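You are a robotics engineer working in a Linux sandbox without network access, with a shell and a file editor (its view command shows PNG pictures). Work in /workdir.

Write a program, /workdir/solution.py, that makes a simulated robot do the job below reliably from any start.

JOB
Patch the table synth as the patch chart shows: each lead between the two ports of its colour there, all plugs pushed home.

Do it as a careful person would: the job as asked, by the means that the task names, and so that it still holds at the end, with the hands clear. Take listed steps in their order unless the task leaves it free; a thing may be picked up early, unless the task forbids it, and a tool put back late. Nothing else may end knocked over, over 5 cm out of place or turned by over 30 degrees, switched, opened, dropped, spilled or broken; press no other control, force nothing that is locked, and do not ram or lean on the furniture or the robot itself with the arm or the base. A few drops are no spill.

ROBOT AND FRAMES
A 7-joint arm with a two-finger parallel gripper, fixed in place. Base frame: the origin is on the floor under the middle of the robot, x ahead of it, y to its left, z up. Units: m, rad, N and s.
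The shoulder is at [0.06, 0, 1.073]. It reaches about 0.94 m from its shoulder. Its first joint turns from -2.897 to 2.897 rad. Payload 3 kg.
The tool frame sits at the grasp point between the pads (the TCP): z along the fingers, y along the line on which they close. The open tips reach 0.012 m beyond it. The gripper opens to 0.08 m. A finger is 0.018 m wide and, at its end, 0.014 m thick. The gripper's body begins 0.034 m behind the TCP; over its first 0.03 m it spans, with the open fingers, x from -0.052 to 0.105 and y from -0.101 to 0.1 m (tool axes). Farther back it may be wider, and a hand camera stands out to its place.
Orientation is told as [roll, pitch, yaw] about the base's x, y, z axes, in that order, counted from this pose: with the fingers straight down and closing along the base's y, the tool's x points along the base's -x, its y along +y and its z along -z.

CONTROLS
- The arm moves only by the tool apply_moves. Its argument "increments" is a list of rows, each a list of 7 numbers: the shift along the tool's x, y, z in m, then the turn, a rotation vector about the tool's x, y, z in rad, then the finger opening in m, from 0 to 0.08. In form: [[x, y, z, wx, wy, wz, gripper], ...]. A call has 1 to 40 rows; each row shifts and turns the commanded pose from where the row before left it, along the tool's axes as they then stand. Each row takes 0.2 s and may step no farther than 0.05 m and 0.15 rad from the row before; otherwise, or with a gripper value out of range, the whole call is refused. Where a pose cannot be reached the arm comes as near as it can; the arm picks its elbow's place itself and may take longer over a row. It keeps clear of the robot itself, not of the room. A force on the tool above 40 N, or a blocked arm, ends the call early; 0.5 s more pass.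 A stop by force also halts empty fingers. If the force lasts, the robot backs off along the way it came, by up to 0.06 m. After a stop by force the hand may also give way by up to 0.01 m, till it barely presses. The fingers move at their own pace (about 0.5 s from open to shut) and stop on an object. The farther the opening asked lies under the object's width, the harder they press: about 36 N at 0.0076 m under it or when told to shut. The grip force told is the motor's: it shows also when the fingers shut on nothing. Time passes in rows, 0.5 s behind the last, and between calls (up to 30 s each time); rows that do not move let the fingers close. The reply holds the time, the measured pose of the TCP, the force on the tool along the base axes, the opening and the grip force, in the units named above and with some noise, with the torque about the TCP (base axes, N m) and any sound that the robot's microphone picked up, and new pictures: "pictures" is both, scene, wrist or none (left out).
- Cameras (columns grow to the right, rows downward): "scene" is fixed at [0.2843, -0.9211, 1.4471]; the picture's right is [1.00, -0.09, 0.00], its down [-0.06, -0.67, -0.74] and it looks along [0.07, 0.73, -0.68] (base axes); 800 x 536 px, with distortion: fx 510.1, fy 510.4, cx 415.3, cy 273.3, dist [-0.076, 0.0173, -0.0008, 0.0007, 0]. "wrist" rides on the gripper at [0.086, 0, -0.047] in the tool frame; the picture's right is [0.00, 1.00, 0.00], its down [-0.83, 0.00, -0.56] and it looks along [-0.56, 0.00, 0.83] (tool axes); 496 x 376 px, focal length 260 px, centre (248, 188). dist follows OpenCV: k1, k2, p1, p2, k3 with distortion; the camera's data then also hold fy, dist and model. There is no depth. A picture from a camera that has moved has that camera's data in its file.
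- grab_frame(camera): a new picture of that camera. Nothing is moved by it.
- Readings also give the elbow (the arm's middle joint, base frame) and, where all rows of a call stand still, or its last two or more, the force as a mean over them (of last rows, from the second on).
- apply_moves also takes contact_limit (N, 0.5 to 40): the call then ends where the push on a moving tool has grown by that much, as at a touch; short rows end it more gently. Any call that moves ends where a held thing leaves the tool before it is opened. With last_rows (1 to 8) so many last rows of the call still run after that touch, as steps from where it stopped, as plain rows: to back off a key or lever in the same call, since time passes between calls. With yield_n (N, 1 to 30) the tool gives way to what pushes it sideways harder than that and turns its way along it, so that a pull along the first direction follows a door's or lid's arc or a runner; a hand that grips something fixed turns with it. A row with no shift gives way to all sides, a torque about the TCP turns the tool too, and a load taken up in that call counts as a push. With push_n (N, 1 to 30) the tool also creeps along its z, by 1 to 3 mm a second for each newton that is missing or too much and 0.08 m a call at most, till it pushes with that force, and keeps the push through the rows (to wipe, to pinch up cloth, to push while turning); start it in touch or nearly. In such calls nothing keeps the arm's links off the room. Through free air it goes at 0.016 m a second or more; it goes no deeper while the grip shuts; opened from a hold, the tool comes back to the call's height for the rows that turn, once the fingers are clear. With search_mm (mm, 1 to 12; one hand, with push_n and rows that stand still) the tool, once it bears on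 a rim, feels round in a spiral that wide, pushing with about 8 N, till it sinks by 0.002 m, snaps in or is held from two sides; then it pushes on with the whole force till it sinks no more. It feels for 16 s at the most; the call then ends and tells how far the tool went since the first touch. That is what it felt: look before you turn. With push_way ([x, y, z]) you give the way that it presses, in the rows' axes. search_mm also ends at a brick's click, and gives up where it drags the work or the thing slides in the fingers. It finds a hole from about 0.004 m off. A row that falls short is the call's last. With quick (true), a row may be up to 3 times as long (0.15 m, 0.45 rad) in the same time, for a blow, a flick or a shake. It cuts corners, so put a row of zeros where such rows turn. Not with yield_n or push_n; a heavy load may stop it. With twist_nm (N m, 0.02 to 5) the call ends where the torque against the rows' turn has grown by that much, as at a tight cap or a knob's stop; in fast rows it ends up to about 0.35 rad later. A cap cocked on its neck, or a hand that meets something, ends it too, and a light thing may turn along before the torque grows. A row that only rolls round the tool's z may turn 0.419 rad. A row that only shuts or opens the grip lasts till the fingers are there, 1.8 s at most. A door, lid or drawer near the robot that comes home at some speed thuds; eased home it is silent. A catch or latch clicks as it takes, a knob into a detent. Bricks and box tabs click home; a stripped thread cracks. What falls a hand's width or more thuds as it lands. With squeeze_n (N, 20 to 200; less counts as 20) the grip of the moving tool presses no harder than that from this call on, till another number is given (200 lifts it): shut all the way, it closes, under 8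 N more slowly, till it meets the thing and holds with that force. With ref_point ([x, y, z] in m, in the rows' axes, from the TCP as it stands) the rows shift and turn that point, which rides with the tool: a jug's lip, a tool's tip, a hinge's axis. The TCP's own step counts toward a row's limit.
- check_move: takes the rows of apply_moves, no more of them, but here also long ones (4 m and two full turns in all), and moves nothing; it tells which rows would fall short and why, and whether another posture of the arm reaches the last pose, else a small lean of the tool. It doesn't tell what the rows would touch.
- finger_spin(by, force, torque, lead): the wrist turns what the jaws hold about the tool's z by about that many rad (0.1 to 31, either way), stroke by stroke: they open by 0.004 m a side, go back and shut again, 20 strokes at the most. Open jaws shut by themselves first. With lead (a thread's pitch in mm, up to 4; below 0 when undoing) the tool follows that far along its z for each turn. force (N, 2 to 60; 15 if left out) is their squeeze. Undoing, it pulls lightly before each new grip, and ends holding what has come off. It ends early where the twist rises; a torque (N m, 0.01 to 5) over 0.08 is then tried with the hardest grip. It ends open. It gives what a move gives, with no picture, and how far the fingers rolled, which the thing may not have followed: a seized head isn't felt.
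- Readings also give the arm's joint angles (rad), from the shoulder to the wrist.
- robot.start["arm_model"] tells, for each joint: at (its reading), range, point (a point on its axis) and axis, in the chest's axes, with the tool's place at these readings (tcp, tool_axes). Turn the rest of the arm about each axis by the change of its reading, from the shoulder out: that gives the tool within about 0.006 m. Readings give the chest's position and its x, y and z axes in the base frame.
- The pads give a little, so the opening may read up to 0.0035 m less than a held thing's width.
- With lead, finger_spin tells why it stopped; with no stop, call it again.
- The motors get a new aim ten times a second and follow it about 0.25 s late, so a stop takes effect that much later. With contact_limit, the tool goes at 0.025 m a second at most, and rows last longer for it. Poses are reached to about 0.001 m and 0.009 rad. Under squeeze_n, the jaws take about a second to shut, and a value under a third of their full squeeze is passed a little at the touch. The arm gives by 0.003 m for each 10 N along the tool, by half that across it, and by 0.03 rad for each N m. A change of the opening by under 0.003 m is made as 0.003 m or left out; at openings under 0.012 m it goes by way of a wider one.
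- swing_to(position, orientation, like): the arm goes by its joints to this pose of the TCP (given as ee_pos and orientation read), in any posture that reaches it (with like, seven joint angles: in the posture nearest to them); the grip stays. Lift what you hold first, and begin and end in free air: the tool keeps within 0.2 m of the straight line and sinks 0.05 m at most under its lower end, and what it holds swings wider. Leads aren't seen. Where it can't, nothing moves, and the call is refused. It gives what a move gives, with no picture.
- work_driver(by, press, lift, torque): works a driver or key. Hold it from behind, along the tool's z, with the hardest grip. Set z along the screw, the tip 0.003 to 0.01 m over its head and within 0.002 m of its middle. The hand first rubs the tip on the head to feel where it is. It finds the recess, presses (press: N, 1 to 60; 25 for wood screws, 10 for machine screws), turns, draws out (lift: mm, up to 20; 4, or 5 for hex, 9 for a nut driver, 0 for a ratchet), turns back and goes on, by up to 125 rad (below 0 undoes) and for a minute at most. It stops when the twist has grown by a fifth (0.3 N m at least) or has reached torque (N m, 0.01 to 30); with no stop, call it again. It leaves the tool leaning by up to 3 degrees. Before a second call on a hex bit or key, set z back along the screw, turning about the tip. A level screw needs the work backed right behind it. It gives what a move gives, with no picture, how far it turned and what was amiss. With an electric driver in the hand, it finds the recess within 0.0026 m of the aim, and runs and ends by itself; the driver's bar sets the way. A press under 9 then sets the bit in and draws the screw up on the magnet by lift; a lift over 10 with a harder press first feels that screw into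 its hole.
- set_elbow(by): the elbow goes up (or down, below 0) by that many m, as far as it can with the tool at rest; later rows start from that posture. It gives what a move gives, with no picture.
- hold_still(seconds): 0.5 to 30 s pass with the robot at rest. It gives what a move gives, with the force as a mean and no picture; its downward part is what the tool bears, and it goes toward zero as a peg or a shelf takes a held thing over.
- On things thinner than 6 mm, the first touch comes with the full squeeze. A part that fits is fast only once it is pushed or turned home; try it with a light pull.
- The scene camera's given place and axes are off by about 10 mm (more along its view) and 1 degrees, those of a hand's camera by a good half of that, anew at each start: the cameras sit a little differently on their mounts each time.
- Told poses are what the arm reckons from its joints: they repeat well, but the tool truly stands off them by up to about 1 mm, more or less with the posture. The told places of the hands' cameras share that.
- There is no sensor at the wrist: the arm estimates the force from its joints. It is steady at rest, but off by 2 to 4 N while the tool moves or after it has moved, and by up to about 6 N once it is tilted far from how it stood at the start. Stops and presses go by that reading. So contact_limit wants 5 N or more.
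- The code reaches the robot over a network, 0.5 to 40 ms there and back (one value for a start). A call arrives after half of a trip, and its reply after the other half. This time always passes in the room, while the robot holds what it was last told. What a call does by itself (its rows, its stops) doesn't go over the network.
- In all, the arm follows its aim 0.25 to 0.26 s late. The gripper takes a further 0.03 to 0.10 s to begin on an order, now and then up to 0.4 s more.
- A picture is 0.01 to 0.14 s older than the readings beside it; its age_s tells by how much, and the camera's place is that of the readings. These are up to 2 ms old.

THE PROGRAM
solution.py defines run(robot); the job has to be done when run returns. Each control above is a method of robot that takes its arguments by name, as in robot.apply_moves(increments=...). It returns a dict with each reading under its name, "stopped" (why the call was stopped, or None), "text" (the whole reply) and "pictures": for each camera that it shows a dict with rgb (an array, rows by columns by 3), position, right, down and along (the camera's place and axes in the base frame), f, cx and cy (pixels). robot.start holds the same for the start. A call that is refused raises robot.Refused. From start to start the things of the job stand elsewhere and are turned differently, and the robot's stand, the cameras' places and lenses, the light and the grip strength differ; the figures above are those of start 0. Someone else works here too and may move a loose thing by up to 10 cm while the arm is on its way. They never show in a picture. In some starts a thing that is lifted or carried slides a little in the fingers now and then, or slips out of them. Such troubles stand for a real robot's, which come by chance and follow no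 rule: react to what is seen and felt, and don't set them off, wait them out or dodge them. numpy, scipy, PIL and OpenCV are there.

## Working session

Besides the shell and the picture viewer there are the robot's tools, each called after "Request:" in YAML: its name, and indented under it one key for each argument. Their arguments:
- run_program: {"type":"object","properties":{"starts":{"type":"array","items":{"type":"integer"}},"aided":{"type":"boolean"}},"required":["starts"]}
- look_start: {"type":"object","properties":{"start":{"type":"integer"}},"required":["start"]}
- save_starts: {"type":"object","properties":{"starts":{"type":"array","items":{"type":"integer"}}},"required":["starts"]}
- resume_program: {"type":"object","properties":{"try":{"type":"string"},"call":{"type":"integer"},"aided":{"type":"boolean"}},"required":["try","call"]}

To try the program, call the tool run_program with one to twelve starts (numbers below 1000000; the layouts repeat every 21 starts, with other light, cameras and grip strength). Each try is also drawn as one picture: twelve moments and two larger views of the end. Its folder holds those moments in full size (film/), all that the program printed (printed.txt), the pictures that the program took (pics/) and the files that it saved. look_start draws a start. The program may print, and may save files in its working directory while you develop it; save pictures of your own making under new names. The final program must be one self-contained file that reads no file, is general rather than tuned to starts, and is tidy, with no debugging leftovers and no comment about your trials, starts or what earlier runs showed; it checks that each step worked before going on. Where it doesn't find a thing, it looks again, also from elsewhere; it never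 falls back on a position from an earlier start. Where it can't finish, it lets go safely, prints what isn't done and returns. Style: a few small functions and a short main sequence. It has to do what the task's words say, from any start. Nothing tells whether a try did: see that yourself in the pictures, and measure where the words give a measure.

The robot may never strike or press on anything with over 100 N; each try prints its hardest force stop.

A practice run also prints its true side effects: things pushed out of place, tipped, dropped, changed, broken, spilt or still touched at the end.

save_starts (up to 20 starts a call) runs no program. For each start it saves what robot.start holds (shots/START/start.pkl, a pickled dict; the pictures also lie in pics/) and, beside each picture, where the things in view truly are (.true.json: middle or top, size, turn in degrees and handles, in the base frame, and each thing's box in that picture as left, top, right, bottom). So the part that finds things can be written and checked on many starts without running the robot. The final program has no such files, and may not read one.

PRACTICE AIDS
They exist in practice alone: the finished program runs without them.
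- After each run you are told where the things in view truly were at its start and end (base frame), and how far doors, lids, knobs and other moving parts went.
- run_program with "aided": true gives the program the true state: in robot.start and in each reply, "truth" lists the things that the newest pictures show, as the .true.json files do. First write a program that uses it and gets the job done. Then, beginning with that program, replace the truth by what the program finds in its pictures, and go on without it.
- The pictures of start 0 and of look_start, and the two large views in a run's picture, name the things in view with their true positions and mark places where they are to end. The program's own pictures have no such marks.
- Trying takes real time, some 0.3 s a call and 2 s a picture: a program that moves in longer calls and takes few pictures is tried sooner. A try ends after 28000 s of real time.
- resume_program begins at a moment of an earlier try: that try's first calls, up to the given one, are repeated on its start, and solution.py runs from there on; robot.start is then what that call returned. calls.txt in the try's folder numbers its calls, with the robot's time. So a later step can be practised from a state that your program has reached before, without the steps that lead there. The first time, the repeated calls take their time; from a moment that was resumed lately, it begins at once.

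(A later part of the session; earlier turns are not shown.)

Request:
run_program:
  starts: [63,45,49,46,47,52,79,56]
  aided: true

```text
start 63: the program ran to its end; ended at 1177 s after 616 calls; force stops 0; side effects: none; picture: runs/032_start63/film.png
truly, at the start (base frame, m): red lead middle [0.458, 0.152, 0.733]; red plug middle [0.461, 0.03, 0.737], turned 19.0 degrees; red plug middle [0.497, 0.036, 0.737], turned 24.0 degrees; yellow lead middle [0.321, -0.586, 0.733]; yellow plug middle [0.312, -0.464, 0.737], turned 168.0 degrees; yellow plug middle [0.348, -0.466, 0.737], turned 45.0 degrees; orange lead middle [0.313, 0.221, 0.733]; orange plug middle [0.305, 0.098, 0.737], turned 174.0 degrees; orange plug middle [0.341, 0.101, 0.737], turned 150.0 degrees; purple lead middle [0.566, -0.544, 0.733]; purple plug middle [0.506, -0.437, 0.737], turned -167.0 degrees; purple plug middle [0.539, -0.424, 0.737], turned 70.0 degrees; blue lead middle [0.575, 0.206, 0.733]; blue plug middle [0.575, 0.083, 0.737], turned 25.0 degrees; blue plug middle [0.61, 0.088, 0.737], turned 175.0 degrees; green lead middle [0.414, 0.228, 0.735]
truly, at the end (base frame, m): red lead middle [0.493, -0.056, 0.806]; red plug middle [0.467, -0.079, 0.781], turned -130.0 degrees; red plug middle [0.47, -0.127, 0.781], turned -93.0 degrees; yellow lead middle [0.451, -0.085, 0.82]; yellow plug middle [0.473, -0.175, 0.781], turned 139.0 degrees; yellow plug middle [0.422, -0.13, 0.781], turned 94.0 degrees; orange lead middle [0.463, -0.146, 0.811]; orange plug middle [0.476, -0.222, 0.781], turned 158.0 degrees; orange plug middle [0.374, -0.133, 0.781], turned -116.0 degrees; purple lead middle [0.39, -0.197, 0.804]; purple plug middle [0.419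, -0.082, 0.781], turned 6.0 degrees; purple plug middle [0.431, -0.273, 0.781], turned -98.0 degrees; blue lead middle [0.435, -0.276, 0.815]; blue plug middle [0.479, -0.27, 0.781], turned 91.0 degrees; blue plug middle [0.425, -0.178, 0.781], turned 137.0 degrees; green lead middle [0.399, -0.306, 0.809]

start 45: the program ran to its end; ended at 1486 s after 756 calls; force stops 4, the hardest at 67 N; side effects: none; picture: runs/032_start45/film.png
truly, at the start (base frame, m): red lead middle [0.484, 0.147, 0.733]; red plug middle [0.464, 0.026, 0.737], turned 15.0 degrees; red plug middle [0.5, 0.025, 0.737], turned 13.0 degrees; yellow lead middle [0.39, -0.546, 0.733]; yellow plug middle [0.331, -0.442, 0.737], turned 114.0 degrees; yellow plug middle [0.362, -0.424, 0.737], turned 31.0 degrees; orange lead middle [0.321, 0.148, 0.733]; orange plug middle [0.309, 0.026, 0.737], turned 172.0 degrees; orange plug middle [0.345, 0.028, 0.737], turned 141.0 degrees; purple lead middle [0.485, -0.613, 0.733]; purple plug middle [0.478, -0.49, 0.737], turned 164.0 degrees; purple plug middle [0.513, -0.494, 0.737], turned 58.0 degrees; blue lead middle [0.607, 0.07, 0.733]; blue plug middle [0.55, -0.039, 0.737], turned -2.0 degrees; blue plug middle [0.584, -0.051, 0.737], turned 148.0 degrees; green lead middle [0.374, 0.145, 0.733]
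truly, at the end (base frame, m): red lead middle [0.388, -0.063, 0.799]; red plug middle [0.424, -0.134, 0.781], turned -95.0 degrees; red plug middle [0.423, -0.086, 0.781], turned -29.0 degrees; yellow lead middle [0.44, -0.115, 0.818]; yellow plug middle [0.376, -0.135, 0.781], turned 47.0 degrees; yellow plug middle [0.424, -0.182, 0.781], turned 65.0 degrees; orange lead middle [0.356, -0.226, 0.812]; orange plug middle [0.328, -0.135, 0.782], turned 83.0 degrees; orange plug middle [0.425, -0.23, 0.781], turned 82.0 degrees; purple lead middle [0.421, -0.185, 0.812]; purple plug middle [0.375, -0.087, 0.781], turned 43.0 degrees; purple plug middle [0.377, -0.279, 0.781], turned -8.0 degrees; blue lead middle [0.425, -0.276, 0.832]; blue plug middle [0.376, -0.183, 0.781], turned 44.0 degrees; blue plug middle [0.425, -0.278, 0.781], turned 98.0 degrees; green lead middle [0.406, -0.323, 0.822]

start 49: the program ran to its end; ended at 1194 s after 605 calls; force stops 1, the hardest at 40 N; side effects: none; picture: runs/032_start49/film.png
truly, at the start (base frame, m): red lead middle [0.273, 0.454, 0.733]; red plug middle [0.359, 0.367, 0.737], turned 69.0 degrees; red plug middle [0.381, 0.396, 0.737], turned 68.0 degrees; yellow lead middle [0.678, -0.168, 0.733]; yellow plug middle [0.601, -0.072, 0.737], turned -158.0 degrees; yellow plug middle [0.632, -0.054, 0.737], turned 79.0 degrees; orange lead middle [0.168, 0.397, 0.733]; orange plug middle [0.222, 0.287, 0.737], turned -156.0 degrees; orange plug middle [0.252, 0.308, 0.737], turned -180.0 degrees; purple lead middle [0.79, -0.065, 0.734]; purple plug middle [0.726, 0.04, 0.737], turned -157.0 degrees; purple plug middle [0.758, 0.054, 0.737], turned -157.0 degrees; blue lead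 middle [0.303, 0.535, 0.733]; blue plug middle [0.392, 0.45, 0.737], turned 71.0 degrees; blue plug middle [0.413, 0.48, 0.737], turned -139.0 degrees; green lead middle [0.227, 0.416, 0.733]
truly, at the end (base frame, m): red lead middle [0.42, 0.288, 0.804]; red plug middle [0.495, 0.264, 0.781], turned -30.0 degrees; red plug middle [0.468, 0.303, 0.782], turned -20.0 degrees; yellow lead middle [0.458, 0.286, 0.817]; yellow plug middle [0.523, 0.225, 0.781], turned 167.0 degrees; yellow plug middle [0.456, 0.236, 0.781], turned 128.0 degrees; orange lead middle [0.5, 0.245, 0.81]; orange plug middle [0.551, 0.186, 0.781], turned -60.0 degrees; orange plug middle [0.417, 0.209, 0.781], turned -73.0 degrees; purple lead middle [0.515, 0.233, 0.83]; purple plug middle [0.54, 0.119, 0.781], turned -122.0 degrees; purple plug middle [0.429, 0.276, 0.781], turned 92.0 degrees; blue lead middle [0.554, 0.221, 0.808]; blue plug middle [0.579, 0.147, 0.781], turned -60.0 degrees; blue plug middle [0.484, 0.197, 0.781], turned -80.0 degrees; green lead middle [0.56, 0.073, 0.802]

start 46: the program crashed; ended at 1077 s after 565 calls; force stops 1, the hardest at 40 N; side effects: none; picture: runs/032_start46/film.png
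truly, at the start (base frame, m): red lead middle [0.242, 0.526, 0.733]; red plug middle [0.311, 0.424, 0.737], turned 58.0 degrees; red plug middle [0.337, 0.449, 0.737], turned 57.0 degrees; yellow lead middle [0.669, -0.143, 0.733]; yellow plug middle [0.579, -0.059, 0.737], turned -149.0 degrees; yellow plug middle [0.607, -0.037, 0.737], turned 88.0 degrees; orange lead middle [0.104, 0.371, 0.733]; orange plug middle [0.202, 0.298, 0.737], turned -125.0 degrees; orange plug middle [0.219, 0.329, 0.737], turned -131.0 degrees; purple lead middle [0.832, 0.016, 0.733]; purple plug middle [0.733, 0.09, 0.737], turned -143.0 degrees; purple plug middle [0.759, 0.115, 0.737], turned 94.0 degrees; blue lead middle [0.357, 0.637, 0.733]; blue plug middle [0.371, 0.515, 0.737], turned 31.0 degrees; blue plug middle [0.405, 0.524, 0.737], turned -178.0 degrees; green lead middle [0.201, 0.472, 0.733]
truly, at the end (base frame, m): red lead middle [0.462, 0.391, 0.802]; red plug middle [0.441, 0.357, 0.781], turned -101.0 degrees; red plug middle [0.468, 0.317, 0.781], turned -42.0 degrees; yellow lead middle [0.443, 0.345, 0.821]; yellow plug middle [0.496, 0.277, 0.781], turned 169.0 degrees; yellow plug middle [0.429, 0.29, 0.781], turned 108.0 degrees; orange lead middle [0.461, 0.305, 0.813]; orange plug middle [0.389, 0.263, 0.781], turned -70.0 degrees; orange plug middle [0.522, 0.238, 0.781], turned 26.0 degrees; purple lead middle [0.456, 0.215, 0.815]; purple plug middle [0.51, 0.171, 0.781], turned -49.0 degrees; purple plug middle [0.402, 0.33, 0.781], turned -87.0 degrees; blue lead middle [0.502, 0.171, 0.825]; blue plug middle [0.456, 0.25, 0.781], turned 100.0 degrees; blue plug middle [0.549, 0.198, 0.781], turned 119.0 degrees; green lead middle [0.2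, 0.472, 0.733]
    ~^^^^^^^^^
  File "solution.py", line 1095, in recover
    self.find_synth()
    ~~~~~~~~~~~~~~~^^
  File "solution.py", line 1164, in g
    try: r = f(*a, **k)
             ~^^^^^^^^^
  File "solution.py", line 680, in find_synth
    panel, mount = fit_panel(shots, level(grid.origin, grid.yaw), arm.mount, slack)
                   ~~~~~~~~~^^^^^^^^^^^^^^^^^^^^^^^^^^^^^^^^^^^^^^^^^^^^^^^^^^^^^^^
  File "solution.py", line 290, in fit_panel
    change = least_squares(misses, change, loss="soft_l1", f_scale=pixels).x
             ~~~~~~~~~~~~~^^^^^^^^^^^^^^^^^^^^^^^^^^^^^^^^^^^^^^^^^^^^^^^^
    return func(*args, **kwargs)
    vector_fun = VectorFunction(
        fun_wrapped,
    ...<6 lines>...
        workers=workers
    )
    self._update_fun()
    ~~~~~~~~~~~~~~~~^^
    self.f = self.fun_wrapped(xp_copy(self.x))
             ~~~~~~~~~~~~~~~~^^^^^^^^^^^^^^^^^
    return np.atleast_1d(self.fun(x))
                         ~~~~~~~~^^^
    return self.f(x, *self.args, **self.kwargs)
           ~~~~~~^^^^^^^^^^^^^^^^^^^^^^^^^^^^^^
  File "solution.py", line 286, in misses
    return np.r_[np.vstack(rows).ravel(), change]
                 ~~~~~~~~~^^^^^^
    return _nx.concatenate(arrs, 0, dtype=dtype, casting=casting)
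           ~~~~~~~~~~~~~~~^^^^^^^^^^^^^^^^^^^^^^^^^^^^^^^^^^^^^^^
ValueError: need at least one array to concatenate

start 47: the program crashed; ended at 1642 s after 824 calls; force stops 0; side effects: synth tipped; synth white lead is still touched; picture: runs/032_start47/film.png
truly, at the start (base frame, m): red lead middle [0.052, 0.727, 0.734]; red plug middle [0.111, 0.62, 0.737], turned 162.0 degrees; red plug middle [0.135, 0.639, 0.737], turned -86.0 degrees; yellow lead middle [0.483, 0.042, 0.733]; yellow plug middle [0.386, 0.118, 0.737], turned -145.0 degrees; yellow plug middle [0.413, 0.143, 0.737], turned 92.0 degrees; orange lead middle [-0.035, 0.592, 0.734]; orange plug middle [0.019, 0.481, 0.737], turned 35.0 degrees; orange plug middle [0.048, 0.502, 0.737], turned 36.0 degrees; purple lead middle [0.62, 0.193, 0.734]; purple plug middle [0.54, 0.29, 0.737], turned -145.0 degrees; purple plug middle [0.57, 0.302, 0.737], turned -147.0 degrees; blue lead middle [0.087, 0.734, 0.734]; blue plug middle [0.191, 0.667, 0.737], turned -117.0 degrees; blue plug middle [0.204, 0.7, 0.737], turned -114.0 degrees; green lead middle [-0.025, 0.634, 0.734]
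truly, at the end (base frame, m): red lead middle [0.365, 0.223, 0.836]; red plug middle [0.395, 0.224, 0.817], turned -98.0 degrees; red plug middle [0.43, 0.203, 0.842], turned 147.0 degrees; yellow lead middle [0.381, 0.23, 0.852]; yellow plug middle [0.464, 0.182, 0.868], turned -159.0 degrees; yellow plug middle [0.398, 0.17, 0.858], turned 147.0 degrees; orange lead middle [0.448, 0.142, 0.956]; orange plug middle [0.499, 0.162, 0.895], turned 155.0 degrees; orange plug middle [0.367, 0.137, 0.873], turned 178.0 degrees; purple lead middle [0.414, 0.129, 0.919]; purple plug middle [0.364, 0.191, 0.832], turned -2.0 degrees; purple plug middle [0.502, 0.108, 0.936], turned -31.0 degrees; blue lead middle [0.51, 0.129, 0.956]; blue plug middle [0.533, 0.141, 0.921], turned 144.0 degrees; blue plug middle [0.433, 0.149, 0.884], turned -171.0 degrees; green lead middle [0.549, 0.182, 0.896]
    ~^^^^^^^^^
  File "solution.py", line 1095, in recover
    self.find_synth()
    ~~~~~~~~~~~~~~~^^
  File "solution.py", line 1164, in g
    try: r = f(*a, **k)
             ~^^^^^^^^^
  File "solution.py", line 680, in find_synth
    panel, mount = fit_panel(shots, level(grid.origin, grid.yaw), arm.mount, slack)
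                   ~~~~~~~~~^^^^^^^^^^^^^^^^^^^^^^^^^^^^^^^^^^^^^^^^^^^^^^^^^^^^^^^
  File "solution.py", line 290, in fit_panel
    change = least_squares(misses, change, loss="soft_l1", f_scale=pixels).x
             ~~~~~~~~~~~~~^^^^^^^^^^^^^^^^^^^^^^^^^^^^^^^^^^^^^^^^^^^^^^^^
    return func(*args, **kwargs)
    vector_fun = VectorFunction(
        fun_wrapped,
    ...<6 lines>...
        workers=workers
    )
    self._update_fun()
    ~~~~~~~~~~~~~~~~^^
    self.f = self.fun_wrapped(xp_copy(self.x))
             ~~~~~~~~~~~~~~~~^^^^^^^^^^^^^^^^^
    return np.atleast_1d(self.fun(x))
                         ~~~~~~~~^^^
    return self.f(x, *self.args, **self.kwargs)
           ~~~~~~^^^^^^^^^^^^^^^^^^^^^^^^^^^^^^
  File "solution.py", line 286, in misses
    return np.r_[np.vstack(rows).ravel(), change]
                 ~~~~~~~~~^^^^^^
    return _nx.concatenate(arrs, 0, dtype=dtype, casting=casting)
           ~~~~~~~~~~~~~~~^^^^^^^^^^^^^^^^^^^^^^^^^^^^^^^^^^^^^^^
ValueError: need at least one array to concatenate

start 52: the program ran to its end; ended at 1207 s after 630 calls; force stops 0; side effects: none; picture: runs/032_start52/film.png
truly, at the start (base frame, m): red lead middle [0.282, 0.461, 0.733]; red plug middle [0.359, 0.366, 0.737], turned 63.0 degrees; red plug middle [0.383, 0.392, 0.737], turned 62.0 degrees; yellow lead middle [0.729, -0.166, 0.733]; yellow plug middle [0.633, -0.09, 0.737], turned -144.0 degrees; yellow plug middle [0.659, -0.066, 0.737], turned 91.0 degrees; orange lead middle [0.185, 0.356, 0.733]; orange plug middle [0.251, 0.253, 0.737], turned -149.0 degrees; orange plug middle [0.278, 0.277, 0.737], turned -174.0 degrees; purple lead middle [0.869, 0.038, 0.733]; purple plug middle [0.766, 0.105, 0.737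], turned -139.0 degrees; purple plug middle [0.79, 0.132, 0.737], turned 98.0 degrees; blue lead middle [0.448, 0.59, 0.733]; blue plug middle [0.46, 0.467, 0.737], turned 31.0 degrees; blue plug middle [0.495, 0.476, 0.737], turned -179.0 degrees; green lead middle [0.229, 0.417, 0.733]
truly, at the end (base frame, m): red lead middle [0.402, 0.277, 0.793]; red plug middle [0.482, 0.263, 0.781], turned -39.0 degrees; red plug middle [0.444, 0.292, 0.781], turned 5.0 degrees; yellow lead middle [0.439, 0.272, 0.823]; yellow plug middle [0.521, 0.234, 0.782], turned -171.0 degrees; yellow plug middle [0.454, 0.224, 0.781], turned 141.0 degrees; orange lead middle [0.495, 0.245, 0.811]; orange plug middle [0.559, 0.206, 0.781], turned -133.0 degrees; orange plug middle [0.425, 0.186, 0.781], turned -54.0 degrees; purple lead middle [0.475, 0.159, 0.799]; purple plug middle [0.569, 0.138, 0.781], turned -54.0 degrees; purple plug middle [0.415, 0.253, 0.781], turned -102.0 degrees; blue lead middle [0.531, 0.247, 0.812]; blue plug middle [0.492, 0.196, 0.781], turned -38.0 degrees; blue plug middle [0.598, 0.177, 0.781], turned -11.0 degrees; green lead middle [0.597, 0.108, 0.813]

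start 79: the program ran to its end; ended at 1926 s after 998 calls; force stops 6, the hardest at 53 N; side effects: none; picture: runs/032_start79/film.png
truly, at the start (base frame, m): red lead middle [0.248, 0.501, 0.733]; red plug middle [0.319, 0.402, 0.737], turned 60.0 degrees; red plug middle [0.345, 0.427, 0.737], turned 58.0 degrees; yellow lead middle [0.695, -0.065, 0.734]; yellow plug middle [0.579, -0.035, 0.737], turned -113.0 degrees; yellow plug middle [0.586, -0.002, 0.737], turned -116.0 degrees; orange lead middle [0.118, 0.438, 0.733]; orange plug middle [0.179, 0.332, 0.737], turned -152.0 degrees; orange plug middle [0.207, 0.354, 0.737], turned -177.0 degrees; purple lead middle [0.816, -0.011, 0.733]; purple plug middle [0.718, 0.064, 0.737], turned -144.0 degrees; purple plug middle [0.744, 0.089, 0.737], turned 93.0 degrees; blue lead middle [0.33, 0.566, 0.733]; blue plug middle [0.41, 0.473, 0.737], turned 66.0 degrees; blue plug middle [0.434, 0.5, 0.737], turned -144.0 degrees; green lead middle [0.199, 0.453, 0.733]
truly, at the end (base frame, m): red lead middle [0.338, 0.275, 0.81]; red plug middle [0.404, 0.239, 0.781], turned -48.0 degrees; red plug middle [0.371, 0.274, 0.781], turned 1.0 degrees; yellow lead middle [0.39, 0.267, 0.83]; yellow plug middle [0.369, 0.206, 0.781], turned -76.0 degrees; yellow plug middle [0.437, 0.204, 0.781], turned 32.0 degrees; orange lead middle [0.41, 0.182, 0.818]; orange plug middle [0.334, 0.174, 0.781], turned 166.0 degrees; orange plug middle [0.47, 0.169, 0.781], turned 170.0 degrees; purple lead middle [0.435, 0.179, 0.819]; purple plug middle [0.336, 0.241, 0.781], turned 98.0 degrees; purple plug middle [0.467, 0.101, 0.781], turned -9.0 degrees; blue lead middle [0.478, 0.105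, 0.813]; blue plug middle [0.502, 0.134, 0.781], turned 143.0 degrees; blue plug middle [0.402, 0.171, 0.781], turned -170.0 degrees; green lead middle [0.523, 0.109, 0.822]

start 56: the program ran to its end; ended at 1187 s after 618 calls; force stops 0; side effects: none; picture: runs/032_start56/film.png
truly, at the start (base frame, m): red lead middle [0.479, 0.152, 0.733]; red plug middle [0.458, 0.031, 0.737], turned 15.0 degrees; red plug middle [0.494, 0.03, 0.737], turned 13.0 degrees; yellow lead middle [0.376, -0.62, 0.733]; yellow plug middle [0.333, -0.505, 0.737], turned -179.0 degrees; yellow plug middle [0.368, -0.497, 0.737], turned 55.0 degrees; orange lead middle [0.282, 0.151, 0.733]; orange plug middle [0.302, 0.03, 0.737], turned -165.0 degrees; orange plug middle [0.337, 0.042, 0.737], turned -165.0 degrees; purple lead middle [0.539, -0.561, 0.736]; purple plug middle [0.533, -0.438, 0.737], turned -175.0 degrees; purple plug middle [0.571, -0.447, 0.737], turned 162.0 degrees; blue lead middle [0.565, 0.134, 0.733]; blue plug middle [0.534, 0.015, 0.737], turned 10.0 degrees; blue plug middle [0.569, 0.011, 0.737], turned 160.0 degrees; green lead middle [0.422, 0.134, 0.733]
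truly, at the end (base frame, m): red lead middle [0.451, -0.066, 0.808]; red plug middle [0.476, -0.135, 0.781], turned -87.0 degrees; red plug middle [0.474, -0.087, 0.781], turned -62.0 degrees; yellow lead middle [0.466, -0.104, 0.858]; yellow plug middle [0.478, -0.183, 0.781], turned 155.0 degrees; yellow plug middle [0.428, -0.137, 0.781], turned 97.0 degrees; orange lead middle [0.464, -0.156, 0.805]; orange plug middle [0.479, -0.231, 0.781], turned -112.0 degrees; orange plug middle [0.38, -0.139, 0.781], turned -119.0 degrees; purple lead middle [0.391, -0.195, 0.81]; purple plug middle [0.426, -0.089, 0.781], turned -121.0 degrees; purple plug middle [0.433, -0.281, 0.781], turned 83.0 degrees; blue lead middle [0.458, -0.171, 0.824]; blue plug middle [0.43, -0.185, 0.782], turned -80.0 degrees; blue plug middle [0.481, -0.279, 0.782], turned -61.0 degrees; green lead middle [0.461, -0.333, 0.823]
```

```bash
cd /workdir; python3 dev/brief.py runs/032_start* | grep -v "MT\[.,.\] tilt[0-9?] pitch[-0-9.]*p\? p\?P*!$" | cut -c1-220
```

```text
== runs/032_start45

red c64 t143: pic020 g(r0.0 p0.00) MT[0,0] tilt2 pitch0.02 prprPP!
purple c111 t229: pic027 g(r0.1 p0.35) MT[0,1] tilt4 pitch-0.03 p STOPppP! STOP
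purple c157 t315: SWING pic034 !stand_up: something is in the way at the synth's wall PUT SEARCH
yellow c323 t655: pic066 MT[1,1] tilt3 pitch-0.04 ppP!
yellow c366 t735: pic073 MT[2,0] tilt3 pitch-0.01 pp!
blue c448 t891: pic087 MT[2,1] tilt3 pitch-0.01 pPP! STOP
orange c489 t964: pic094 g(r0.1 p0.35) MT[3,0] tilt4 pitch-0.01 ppP!
orange c530 t1048: SWING pic101 MT[1,2] tilt3 pitch-0.01 ppP! STOP
green c575 t1134: SWING !best_grasp: there is no room for the fingers SEARCH !locate: no plug lies free PUT SEARCH TOW g(r0.0 p0.00) PUT PUT SEARCH
green c707 t1401: pic144 MT[5,1] tilt? pitch-0.02 ppP!
All plugs are home.
== runs/032_start46

white c63 t140: pic020 MT[5,0] tilt? pitch-0.01 pp!
purple c147 t293: pic034 MT[0,1] tilt3 pitch-0.00 ppPPP!
blue c236 t463: pic048 MT[2,1] tilt2 pitch0.01 ppP!
red c318 t617: pic062 MT[0,0] tilt0 pitch-0.00 pp!
orange c357 t685: pic069 MT[1,2] tilt2 pitch-0.02 ppP!
orange c398 t761: pic076 g(r0.0 p0.00) MT[3,0] tilt5 pitch0.04 prprpPP!
yellow c489 t937: pic090 MT[2,0] tilt1 pitch0.01 ppP! STOP
green c532 t1017: !best_grasp: there is no room for the fingers SEARCH !locate: no plug lies free PUT REFIND
== runs/032_start47

red c269 t530: pic055 MT[1,0] tilt4 pitch-0.01 ppP!
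red c309 t616: pic062 g(r-0.1 p0.00) MT[0,0] tilt3 pitch0.00 prp!
green c348 t698: pic069 !best_grasp: there is no room for the fingers PUT SEARCH TOW g(r0.0 p0.00) PUT PUT SEARCH
orange c458 t930: pic097 MT[1,2] tilt2 pitch0.00 pp!
green c497 t1003: pic104 g(r-0.1 p0.35) MT[3,1] tilt? pitch-0.06 STOP  !regrip: a plug slipped out PUT tug tug tug REFIND SEARCH
yellow c574 t1147: pic122 MT[1,1] tilt15 pitch-0.15 prprPP!
green c665 t1331: pic136 g(r0.0 p0.17) MT[3,1] tilt? pitch-0.05 prprprPPr!
green c716 t1430: !best_grasp: there is no room for the fingers SEARCH !locate: no plug lies free PUT SEARCH TOW g(r0.0 p0.00) PUT tug PUT tug SEARCH
green c790 t1574: pic168 g(r0.1 p0.00) !stand_up: something is in the way at the synth's wall PUT tug tug tug tug REFIND
== runs/032_start49

orange c218 t444: pic048 MT[3,0] tilt? pitch0.00 pp!
white c424 t853: pic083 g(r0.1 p0.00) MT[4,2] tilt? pitch-0.00 ppprpPP!
green c512 t1021: pic097 MT[3,1] tilt? pitch-0.02 pP! STOP
All plugs are home.
== runs/032_start52

red c21 t50: pic013 MT[1,0] tilt1 pitch-0.00 pp!
red c62 t142: pic020 g(r0.0 p0.00) MT[0,0] tilt1 pitch0.05 prprpP!
white c152 t320: pic034 MT[5,0] tilt? pitch-0.01 ppP!
purple c193 t396: pic041 g(r0.1 p0.35) MT[4,1] tilt? pitch-0.01 prpr pP!
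purple c244 t487: pic048 MT[0,1] tilt2 pitch0.02 pp!
orange c405 t795: pic076 MT[3,0] tilt8 pitch0.02 prpprpprP!
blue c495 t956: pic090 g(r0.0 p0.00) MT[4,0] tilt1 pitch0.06 prprPP!
All plugs are home.
== runs/032_start56

white c21 t50: pic013 MT[4,2] tilt? pitch-0.09 ppP!
purple c148 t304: pic034 MT[0,1] tilt1 pitch-0.03 ppP!
green c189 t380: pic041 MT[3,1] tilt? pitch-0.02 ppPP!
green c235 t469: pic048 MT[5,1] tilt? pitch-0.00 prprP!
blue c487 t940: pic090 g(r0.0 p0.00) MT[4,0] tilt1 pitch0.02 pprPPP!
All plugs are home.
== runs/032_start63

blue c191 t378: pic041 MT[4,0] tilt2 pitch-0.01 ppP!
red c270 t530: pic055 MT[1,0] tilt3 pitch-0.02 pp!
orange c394 t757: pic076 g(r0.0 p0.17) MT[3,0] tilt13 pitch0.01 prprprP!
green c487 t939: pic090 MT[5,1] tilt? pitch-0.01 ppP!
All plugs are home.
== runs/032_start79

red c21 t52: pic013 MT[1,0] tilt4 pitch-0.01 ppppP!
white c110 t228: pic027 MT[4,2] tilt? pitch-0.07 ppP!
purple c235 t462: pic048 MT[0,1] tilt2 pitch0.02 pP! STOP
blue c275 t536: pic055 MT[4,0] tilt4 pitch-0.01 ppP!
blue c318 t620: pic062 MT[2,1] tilt2 pitch0.01 pppP! STOP
orange c363 t698: pic069 MT[3,0] tilt2 pitch0.00 ppPPr!
orange c408 t792: pic076 MT[1,2] !measure_tip: a plug does not stand in the fingers PUT SEARCH
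orange c463 t916: !best_grasp: there is no room for the fingers SEARCH !locate: no plug lies free PUT SEARCH TOW g(r0.3 p0.00) PUT PUT SEARCH
orange c537 t1087: pic113 g(r-0.1 p0.00) MT[1,2] tilt? pitch-0.01 pp STOPr STOPp STOPr STOPpP!
green c581 t1165: SWING pic120 MT[5,1] tilt? pitch-0.03 prprP prprprprprPP!
green c648 t1292: pic127 MT[3,1] tilt? pitch0.01 ppP!
yellow c690 t1369: pic134 g(r0.1 p0.00) !take: something lies in the fingers' way PUT SEARCH TOW g(r0.3 p0.00) !tow: the fingers missed a cord PUT SEARCH
yellow c749 t1468: pic155 g(r0.1 p0.00) !take: something lies in the fingers' way PUT REFIND SEARCH TOW g(r0.0 p0.00) PUT PUT SEARCH
yellow c832 t1623: pic180 !take: something lies in the fingers' way PUT SEARCH TOW g(r0.0 p0.00) PUT PUT SEARCH
yellow c906 t1755: pic201 g(r0.1 p0.35) MT[1,1] tilt6 pitch-0.03 pp!
All plugs are home.
```

View /workdir/runs/032_start47/film.png

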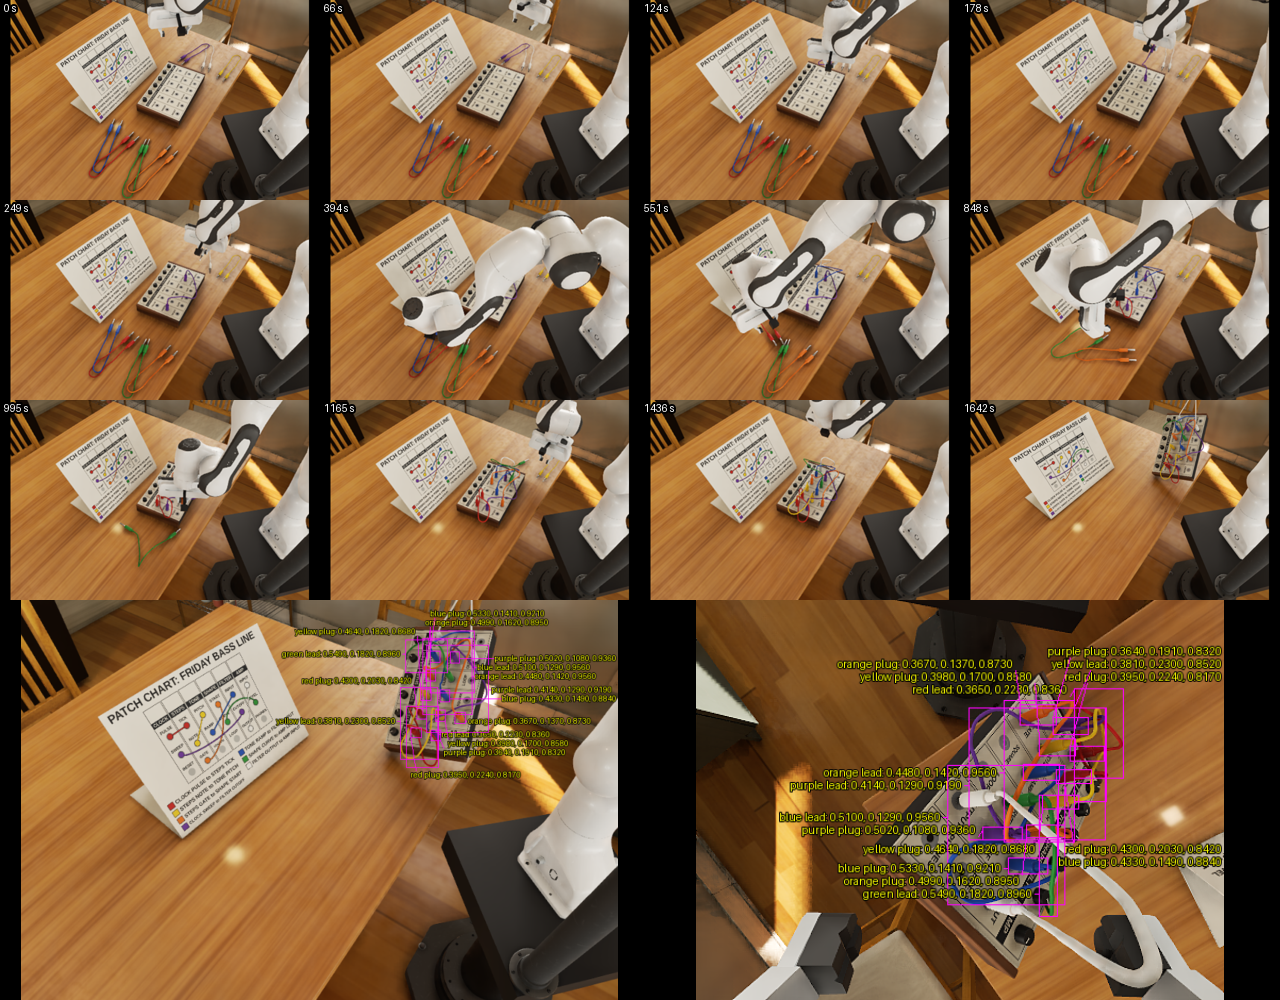

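```bash
cd /workdir && wc -l src/*.py && cat src/a_geo.py src/b_see.py
```

```text
  147 src/a_geo.py
  195 src/b_see.py
  108 src/c_plug.py
  162 src/d_arm.py
  532 src/e_job.py
   68 src/z_dbg.py
 1212 total
"""Patches the table synth as its chart shows.

Each plug is picked off the table, turned upright in the fingers against the synth's end wall and pushed
into its port till it snaps. A pose is [x, y, z, roll, pitch, yaw]; the panel's x points away from the
robot, its y to the left.
"""
from contextlib import suppress
from itertools import product

import cv2
import numpy as np
from scipy.optimize import least_squares, linear_sum_assignment
from scipy.spatial.transform import Rotation

UP = np.array([0.0, 0.0, 1.0])
RANDOM = np.random.default_rng(0)

PORTS = list(product(range(6), range(3)))                     # column from the left, row from the back
GRID = np.array([[1 - row, 2.5 - column, 0] for column, row in PORTS])
PORT_PITCH, SYNTH_HEIGHT, END_WALL = 0.048, 0.045, 0.160
CHART_PITCH, CHART_RISE, CHART_LEAN = 0.045, 0.1545, np.radians(60)
CORD_LENGTH, BARREL_RADIUS, PIN_RADIUS = 0.36, 0.007, 0.00315
HUES = {"red": (-3, 22), "orange": (-54, 16), "yellow": (-86, 13),
        "green": (-140, 32), "blue": (127, 28), "purple": (60, 28)}      # middle and half width, degrees
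BACK, TO_TIP = 0.004, 0.051                                   # from the grasp to the barrel's middle and the pin's tip
CREEP = 0.0059                                                # how far a plug creeps in the fingers as it is turned
LAID_OUT, TETHER = 0.245, 0.265                               # from a lead's first port to its other plug: laid, at most
SHOULDER, WRIST_MIDDLE = np.array([0.06, 0, 1.073]), 0.78     # the wrist turns 2.86 rad either way from its middle
OPEN, EASED, SHUT = 0.08, 0.023, 0.0                          # finger openings


class Trouble(Exception):
    """A step did not work out."""


class Awkward(Trouble):
    """A plug cannot be taken where it lies."""


# ---------------------------------------------------------------- geometry

class Frame:
    def __init__(self, origin, axes):
        self.origin, self.axes = np.asarray(origin, float), axes
        self.yaw = np.arctan2(axes[1, 0], axes[0, 0])

    def out(self, local):
        return self.origin + np.asarray(local) @ self.axes.T

    def into(self, world):
        return (np.asarray(world) - self.origin) @ self.axes


def turn(vector):
    return Rotation.from_rotvec(vector).as_matrix()


def level(origin, yaw=0.0):
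    return Frame(origin, turn(yaw * UP))


def tool(pose):
    return Frame(pose[:3], Rotation.from_euler("xyz", pose[3:]).as_matrix() * [-1, 1, -1])


def placing(local, point, yaw, pitch=0.0, roll=0.0):
    """The pose that brings a point of the tool frame to a point of the room, in the wrist's range of yaw."""
    middle = bearing(point - SHOULDER) + WRIST_MIDDLE
    angles = [roll, pitch, middle + wrap(yaw - middle)]
    return np.r_[point - tool(np.r_[0, 0, 0, angles]).out(local), angles]


def looking(point, distance, yaw, pitch):
    """The pose from which the hand camera shows a point clear of the fingers."""
    seen = np.array([0.086, 0, -0.047]) + distance * np.array([-0.5, 0, 0.866])
    return within_reach(placing(seen, point, easy_yaw(yaw, point), pitch))


def easy_yaw(yaw, point):
    """The nearest yaw that keeps the wrist well off its stops at this point."""
    middle = bearing(point - SHOULDER) + WRIST_MIDDLE
    return middle + np.clip(wrap(yaw - middle), -2.2, 2.2)


def stretch(pose):
    """How far the wrist is from the shoulder; the arm manages 0.21 to 0.72 m."""
    x, y, z = tool(pose).into(SHOULDER)
    return np.hypot(np.hypot(x, y) - 0.088, z + 0.207)


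def within_reach(pose):
    """The pose, shifted toward or away from the robot till it is easy to reach."""
    away = np.r_[heading(bearing(pose[:3] - SHOULDER)), 0, 0, 0]
    shifted = (pose + shift * away for shift in sorted(np.arange(-20, 13) * 0.01, key=abs))
    return next((pose for pose in shifted if 0.245 < stretch(pose) < 0.69), pose)


def hanging(point, yaw, pitch=0.0):
    """A pose that dangles a lead from a point; the fingers lean outward where that is far."""
    lean = 0.6 * ramp(stretch(np.r_[point, 0, 0, yaw]), 0.62, 0.76)
    aside = bearing(point - SHOULDER) - yaw
    pitch = min(pitch - lean * np.cos(aside), 0.7)
    return within_reach(placing(np.zeros(3), point, easy_yaw(yaw, point), pitch, lean * np.sin(aside)))


def raised(pose, by):
    return pose + np.r_[by * UP, 0, 0, 0]


def heading(azimuth, rise=0.0):
    return np.stack([np.cos(azimuth) * np.cos(rise), np.sin(azimuth) * np.cos(rise), np.sin(rise) + 0 * azimuth], -1)


def bearing(vector):
    return np.arctan2(vector[1], vector[0])


def wrap(angle):
    return (angle + np.pi) % (2 * np.pi) - np.pi


def length(vectors):
    return np.linalg.norm(vectors, axis=-1)


def ramp(x, low, high):
    return np.clip((x - low) / (high - low), 0, 1)


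def both(*values):
    return np.r_[values, -np.array(values)]


def lattice(frame, half, step):
    u, v = (np.arange(-round(h / step), round(h / step) + 1) * step for h in half)
    return frame.out(np.stack([*np.meshgrid(u, v, indexing="ij"), np.zeros((len(u), len(v)))], -1))


def climb(score, start, spread, rounds=12, tries=60):
    """Maximises score, which rates many rows of parameters at once, by shrinking random steps."""
    best = np.array(start, float)
    for k in range(rounds):
        near = best + RANDOM.normal(size=(tries, len(best))) * spread * 0.8 ** k * (np.arange(tries) > 0)[:, None]
        best = near[np.argsort(-score(near))[:5]].mean(0)
    return float(score(best[None])[0]), best


# ---------------------------------------------------------------- pictures

class View:
    """A hand camera's picture; mount is the camera's shift and turn from where it is said to sit."""

    def __init__(self, picture, mount):
        self.picture, self.rgb = picture, np.asarray(picture["rgb"])
        axes = np.array([picture["right"], picture["down"], picture["along"]], float).T
        self.camera = Frame(picture["position"] + axes @ mount[:3], axes @ turn(mount[3:]))

    def pixel(self, points):
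        seen = self.camera.into(points)
        flat = seen[..., :2] / np.maximum(seen[..., 2:], 1e-3)
        return flat * self.picture["f"] + [self.picture["cx"] - 0.5, self.picture["cy"] - 0.5]

    def sample(self, image, points, outside=0):
        pixels = self.pixel(points).astype(np.float32)
        return cv2.remap(image, pixels[..., 0], pixels[..., 1], cv2.INTER_LINEAR, borderValue=(outside,) * 3)


def smooth(image, sigma):
    return cv2.GaussianBlur(image, (0, 0), sigma)


def peaks(score, least, apart):
    top = (score >= cv2.dilate(score, np.ones((apart, apart), np.uint8))) & (score > least)
    return tuple(np.argwhere(top)[np.argsort(-score[top])].T)


def log_grey(rgb):
    return np.log(rgb.astype(np.float32).mean(-1) + 8)


def tint(rgb, white):
    """Hue in degrees, saturation and brightness, on log scales counted from white."""
    c = np.log(np.asarray(rgb, np.float32) + 10) - np.log(np.float32(white) + 10)
    u, v = c[..., 0] - c[..., 1], c[..., 2] - c[..., 1]
    return np.degrees(np.arctan2(v, u)), np.hypot(u, v), c.max(-1)


def hue_gap(hue, colour):
    return abs((hue - HUES[colour][0] + 180) % 360 - 180)


def likeness(rgb, white, colour):
    """How well each pixel fits a lead's colour, from 0 to 1."""
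    hue, saturation, brightness = tint(smooth(rgb, 0.6), white)
    if colour == "white":
        return ramp(saturation, 0.42, 0.16) * ramp(brightness, -0.75, -0.35)
    like = ramp(hue_gap(hue, colour) / HUES[colour][1], 1.4, 0.8) * ramp(brightness, -1.7, -1.2)
    if colour == "orange":                                    # wood has the same hue, but glows less
        wood = np.float32((hue_gap(hue, colour) < 18) & (saturation > 0.35) & (brightness > -0.8))
        glow = saturation + brightness
        usual = cv2.blur(glow * wood, (91, 91)) / (cv2.blur(wood, (91, 91)) + 0.01)
        return like * ramp(glow - np.clip(usual, 0.2, 0.6), 0.08, 0.36) * ramp(saturation, 0.4, 0.6)
    return like * (ramp(saturation, 0.6, 0.95) if colour == "yellow" else ramp(saturation, 0.3, 0.65))


# ---------------------------------------------------------------- the panel and the chart in pictures

def ring_score(top, step):
    """How much each place of a picture from above looks like the middle of a port's dark ring."""
    grey = smooth(log_grey(top), 0.5)
    paper = cv2.morphologyEx(grey, cv2.MORPH_CLOSE, np.ones((2 * int(0.0125 / step) + 1,) * 2, np.uint8))
    dark = ramp(paper - grey, 0, 0.3)
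    n = int(0.014 / step) + 1
    i, j = np.mgrid[-n:n + 1, -n:n + 1] * step
    sectors = []
    for angle in np.arange(8) * np.pi / 4:
        wedge = np.maximum(np.cos(np.arctan2(j, i) - angle) - 0.8, 0)
        inner, outer = wedge * (abs(np.hypot(i, j) - 0.0065) < 0.002), wedge * (abs(np.hypot(i, j) - 0.0118) < 0.0017)
        sectors.append(cv2.filter2D(dark, -1, np.float32(inner / inner.sum() - outer / outer.sum())))
    return np.sort(sectors, 0)[1:5].mean(0)


def has_header(view, panel):
    """Whether the black band with paper on both sides runs behind the ports."""
    before, band, behind = (view.sample(view.rgb, lattice(Frame(panel.out([x, 0, 0]), panel.axes), (0.004, 0.13), 0.002))
                            for x in (0.062, 0.086, 0.1))
    paper = np.percentile(before.min(-1), 70)
    return np.percentile(band.max(-1), 25) < 0.8 * paper and np.percentile(behind.min(-1), 80) > 0.75 * paper


def find_port_grid(view, height, least):
    """The frame, scaled to fit, in which at least so many ports show at about this height; else None."""
    eye, axis = view.camera.origin, view.camera.axes[:, 2]
    points = lattice(level(eye + axis * (height - eye[2]) / axis[2]), (0.45, 0.45), 0.0015)
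    top = view.sample(view.rgb, points)
    pale = cv2.blur(cv2.cvtColor(top, cv2.COLOR_RGB2HSV)[..., 1], (15, 15)) <= 100
    rings = points[peaks(ring_score(top, 0.0015) * pale, 0.15, 15)][:60]
    most, best = least, None
    for a, b, row in product(rings, rings, (-1, 0, 1)):
        scale = length(a - b) / (5 * PORT_PITCH)
        if abs(scale - 1) < 0.125:
            axes = turn((bearing(a - b) - np.pi / 2) * UP) * scale
            grid = Frame((a + b) / 2 + axes[:, 0] * row * PORT_PITCH, axes)
            miss = length(grid.out(GRID * PORT_PITCH)[:, None] - rings).min(1)
            votes = np.maximum(1 - (miss / 0.007) ** 2, 0).sum()
            if votes > most and has_header(view, grid):
                most, best = votes, grid
    return best


def ring_pixels(view, panel, reach):
    """The pixels of the middles of those rings that show within reach of their places, by port number."""
    rays, radii = heading(np.arange(32) * np.pi / 16), np.arange(0.0058, 0.0126, 0.0002)
    grey, found = log_grey(view.rgb), {}
    for number, place in enumerate(panel.out(GRID * PORT_PITCH)):
        points = lattice(level(place), (reach + 0.02,) * 2, 0.001)
        score = ring_score(view.sample(view.rgb, points), 0.001)[20:-20, 20:-20]
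        middle = points[20:-20, 20:-20].reshape(-1, 3)[score.argmax()]
        profile = view.sample(grey, middle + rays[:, None] * radii[:, None], np.nan)
        rise = np.maximum(np.nan_to_num(profile[:, 4:] - profile[:, :-4]), 0) ** 2
        rise *= (rise > 0.3 * rise.max(1, keepdims=True)) * (np.ptp(profile, axis=1, keepdims=True) < 0.7)
        clear = rise.max(1) > 0.001
        if score.max() < 0.15 or clear.sum() < 20:
            continue
        rim = rise[clear] @ radii[2:-2] / rise[clear].sum(1)
        terms, weights = np.c_[rays[clear, :2], np.ones(len(rim))], np.ones(len(rim))
        for _ in range(8):
            circle = np.linalg.lstsq(terms * weights[:, None], rim * weights, rcond=None)[0]
            weights = 1 / (1 + ((terms @ circle - rim) / 0.0005) ** 2)
        if weights.sum() > 16 and abs(circle[2] - 0.009) < 0.0015:
            found[number] = view.pixel(middle + [*circle[:2], 0])
    return found


def fit_panel(shots, panel, mount, slack):
    """The panel's frame and the camera's mount that explain the rings in the shots.

    slack tells how far the panel's x, y, z and yaw and the mount's six numbers may be off.
    """
    start = np.r_[panel.origin, panel.yaw, mount]

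    def misses(change):
        x = start + change * slack
        ports = level(x[:3], x[3]).out(GRID * PORT_PITCH)
        rows = [View(picture, x[4:]).pixel(ports[list(rings)]) - list(rings.values()) for picture, rings in shots if rings]
        return np.r_[np.vstack(rows).ravel(), change]

    change = np.zeros(10)
    for pixels in (5, 0.5):
        change = least_squares(misses, change, loss="soft_l1", f_scale=pixels).x
    x = start + change * slack
    return level(x[:3], x[3]), x[4:]


def paper_white(view, panel):
    rgb = view.sample(view.rgb, lattice(panel, (0.06, 0.14), 0.004)).reshape(-1, 3)
    rgb = rgb[rgb.min(1) > 0]
    return np.median(rgb[rgb.sum(1) >= np.median(rgb.sum(1))], 0)


def find_chart(view, panel):
    """How well the chart fits, and its frame: from the middle of its foot, x up its face, y to its left."""
    darkest = smooth(view.rgb.min(-1).astype(np.float32), 1)
    paper = cv2.blur(cv2.dilate(darkest, np.ones((25, 25), np.uint8)), (15, 15))
    ink = np.clip(1.1 - darkest / np.maximum(paper, 60), 0.2, 0.7)
    discs, across = GRID * CHART_PITCH + [CHART_RISE, 0, 0], np.linspace(-0.13, 0.13, 27)
    inked = [list(product(0.235 + both(0.004), across, [0])),
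             (discs[:, None] + 0.004 * heading(np.arange(4) * np.pi / 2)).reshape(-1, 3)]
    blank = [list(product(0.235 + both(0.011), across, [0])),
             (discs[:, None] + 0.012 * heading(np.arange(2, 7) * np.pi / 4)).reshape(-1, 3),
             list(product(np.linspace(0.1, 0.24, 15), both(0.14, 0.15, 0.17), [0]))]
    lean, table = turn([0, -CHART_LEAN, 0]), panel.origin[2] - SYNTH_HEIGHT
    marks = np.vstack(inked + blank) @ lean.T
    weights = np.concatenate([np.full(len(part), sign / len(part)) for sign, parts in ((1, inked), (-1, blank)) for part in parts])

    def score(x, image=ink):
        points = marks @ turn(-x[:, 2:] * UP) + np.c_[x[:, :2], np.full(len(x), table)][:, None]
        return view.sample(image, points, 0.7) @ weights + 0.2

    tries = np.array([[*panel.out([x, y, 0])[:2], panel.yaw + yaw] for x, y, yaw in
                      product(np.arange(0.12, 0.42, 0.008), np.arange(-0.24, 0.24, 0.012), np.arange(-0.6, 0.6, 0.05))])
    rough = np.concatenate([score(part, smooth(ink, 2)) for part in np.array_split(tries, 8)])
    fit, x = max((climb(score, x, [0.005, 0.008, 0.03]) for x in tries[np.argsort(-rough)[:20]]), key=lambda found: found[0])
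    return fit, Frame([*x[:2], table], turn(x[2] * UP) @ lean)


def read_patch(view, chart):
    """The two ports that the chart marks in each colour, and how well the least clear mark fits, from 0 to 1."""
    radii, fits = np.array([0.002, 0.003, 0.006, 0.007, 0.008, 0.0125]), []
    for disc in GRID * CHART_PITCH + [CHART_RISE, 0, 0]:
        circles = view.sample(view.rgb, chart.out(disc + radii[:, None, None] * heading(np.arange(16) * np.pi / 8)))
        inside, paper = np.median(circles[:2], (0, 1)), np.percentile(circles[-1], 75, axis=0)
        hue, saturation, _ = tint(inside, paper)
        outlined = 1 - np.median(circles[2:-1].mean(-1).min(0)) / (inside.mean() + 1)
        coloured = ramp(saturation, 0.2, 0.45)
        fits.append([coloured * (1 - hue_gap(hue, colour) / 90) for colour in HUES] + [(1 - coloured) * ramp(outlined, 0, 0.15)])
    fits = np.repeat(np.transpose(fits), 2, 0)
    marks, discs = linear_sum_assignment(fits, maximize=True)
    patch = {colour: sorted(PORTS[disc] for disc in pair) for colour, pair in zip([*HUES, "white"], discs.reshape(-1, 2))}
    return patch, fits[marks, discs].min()
```

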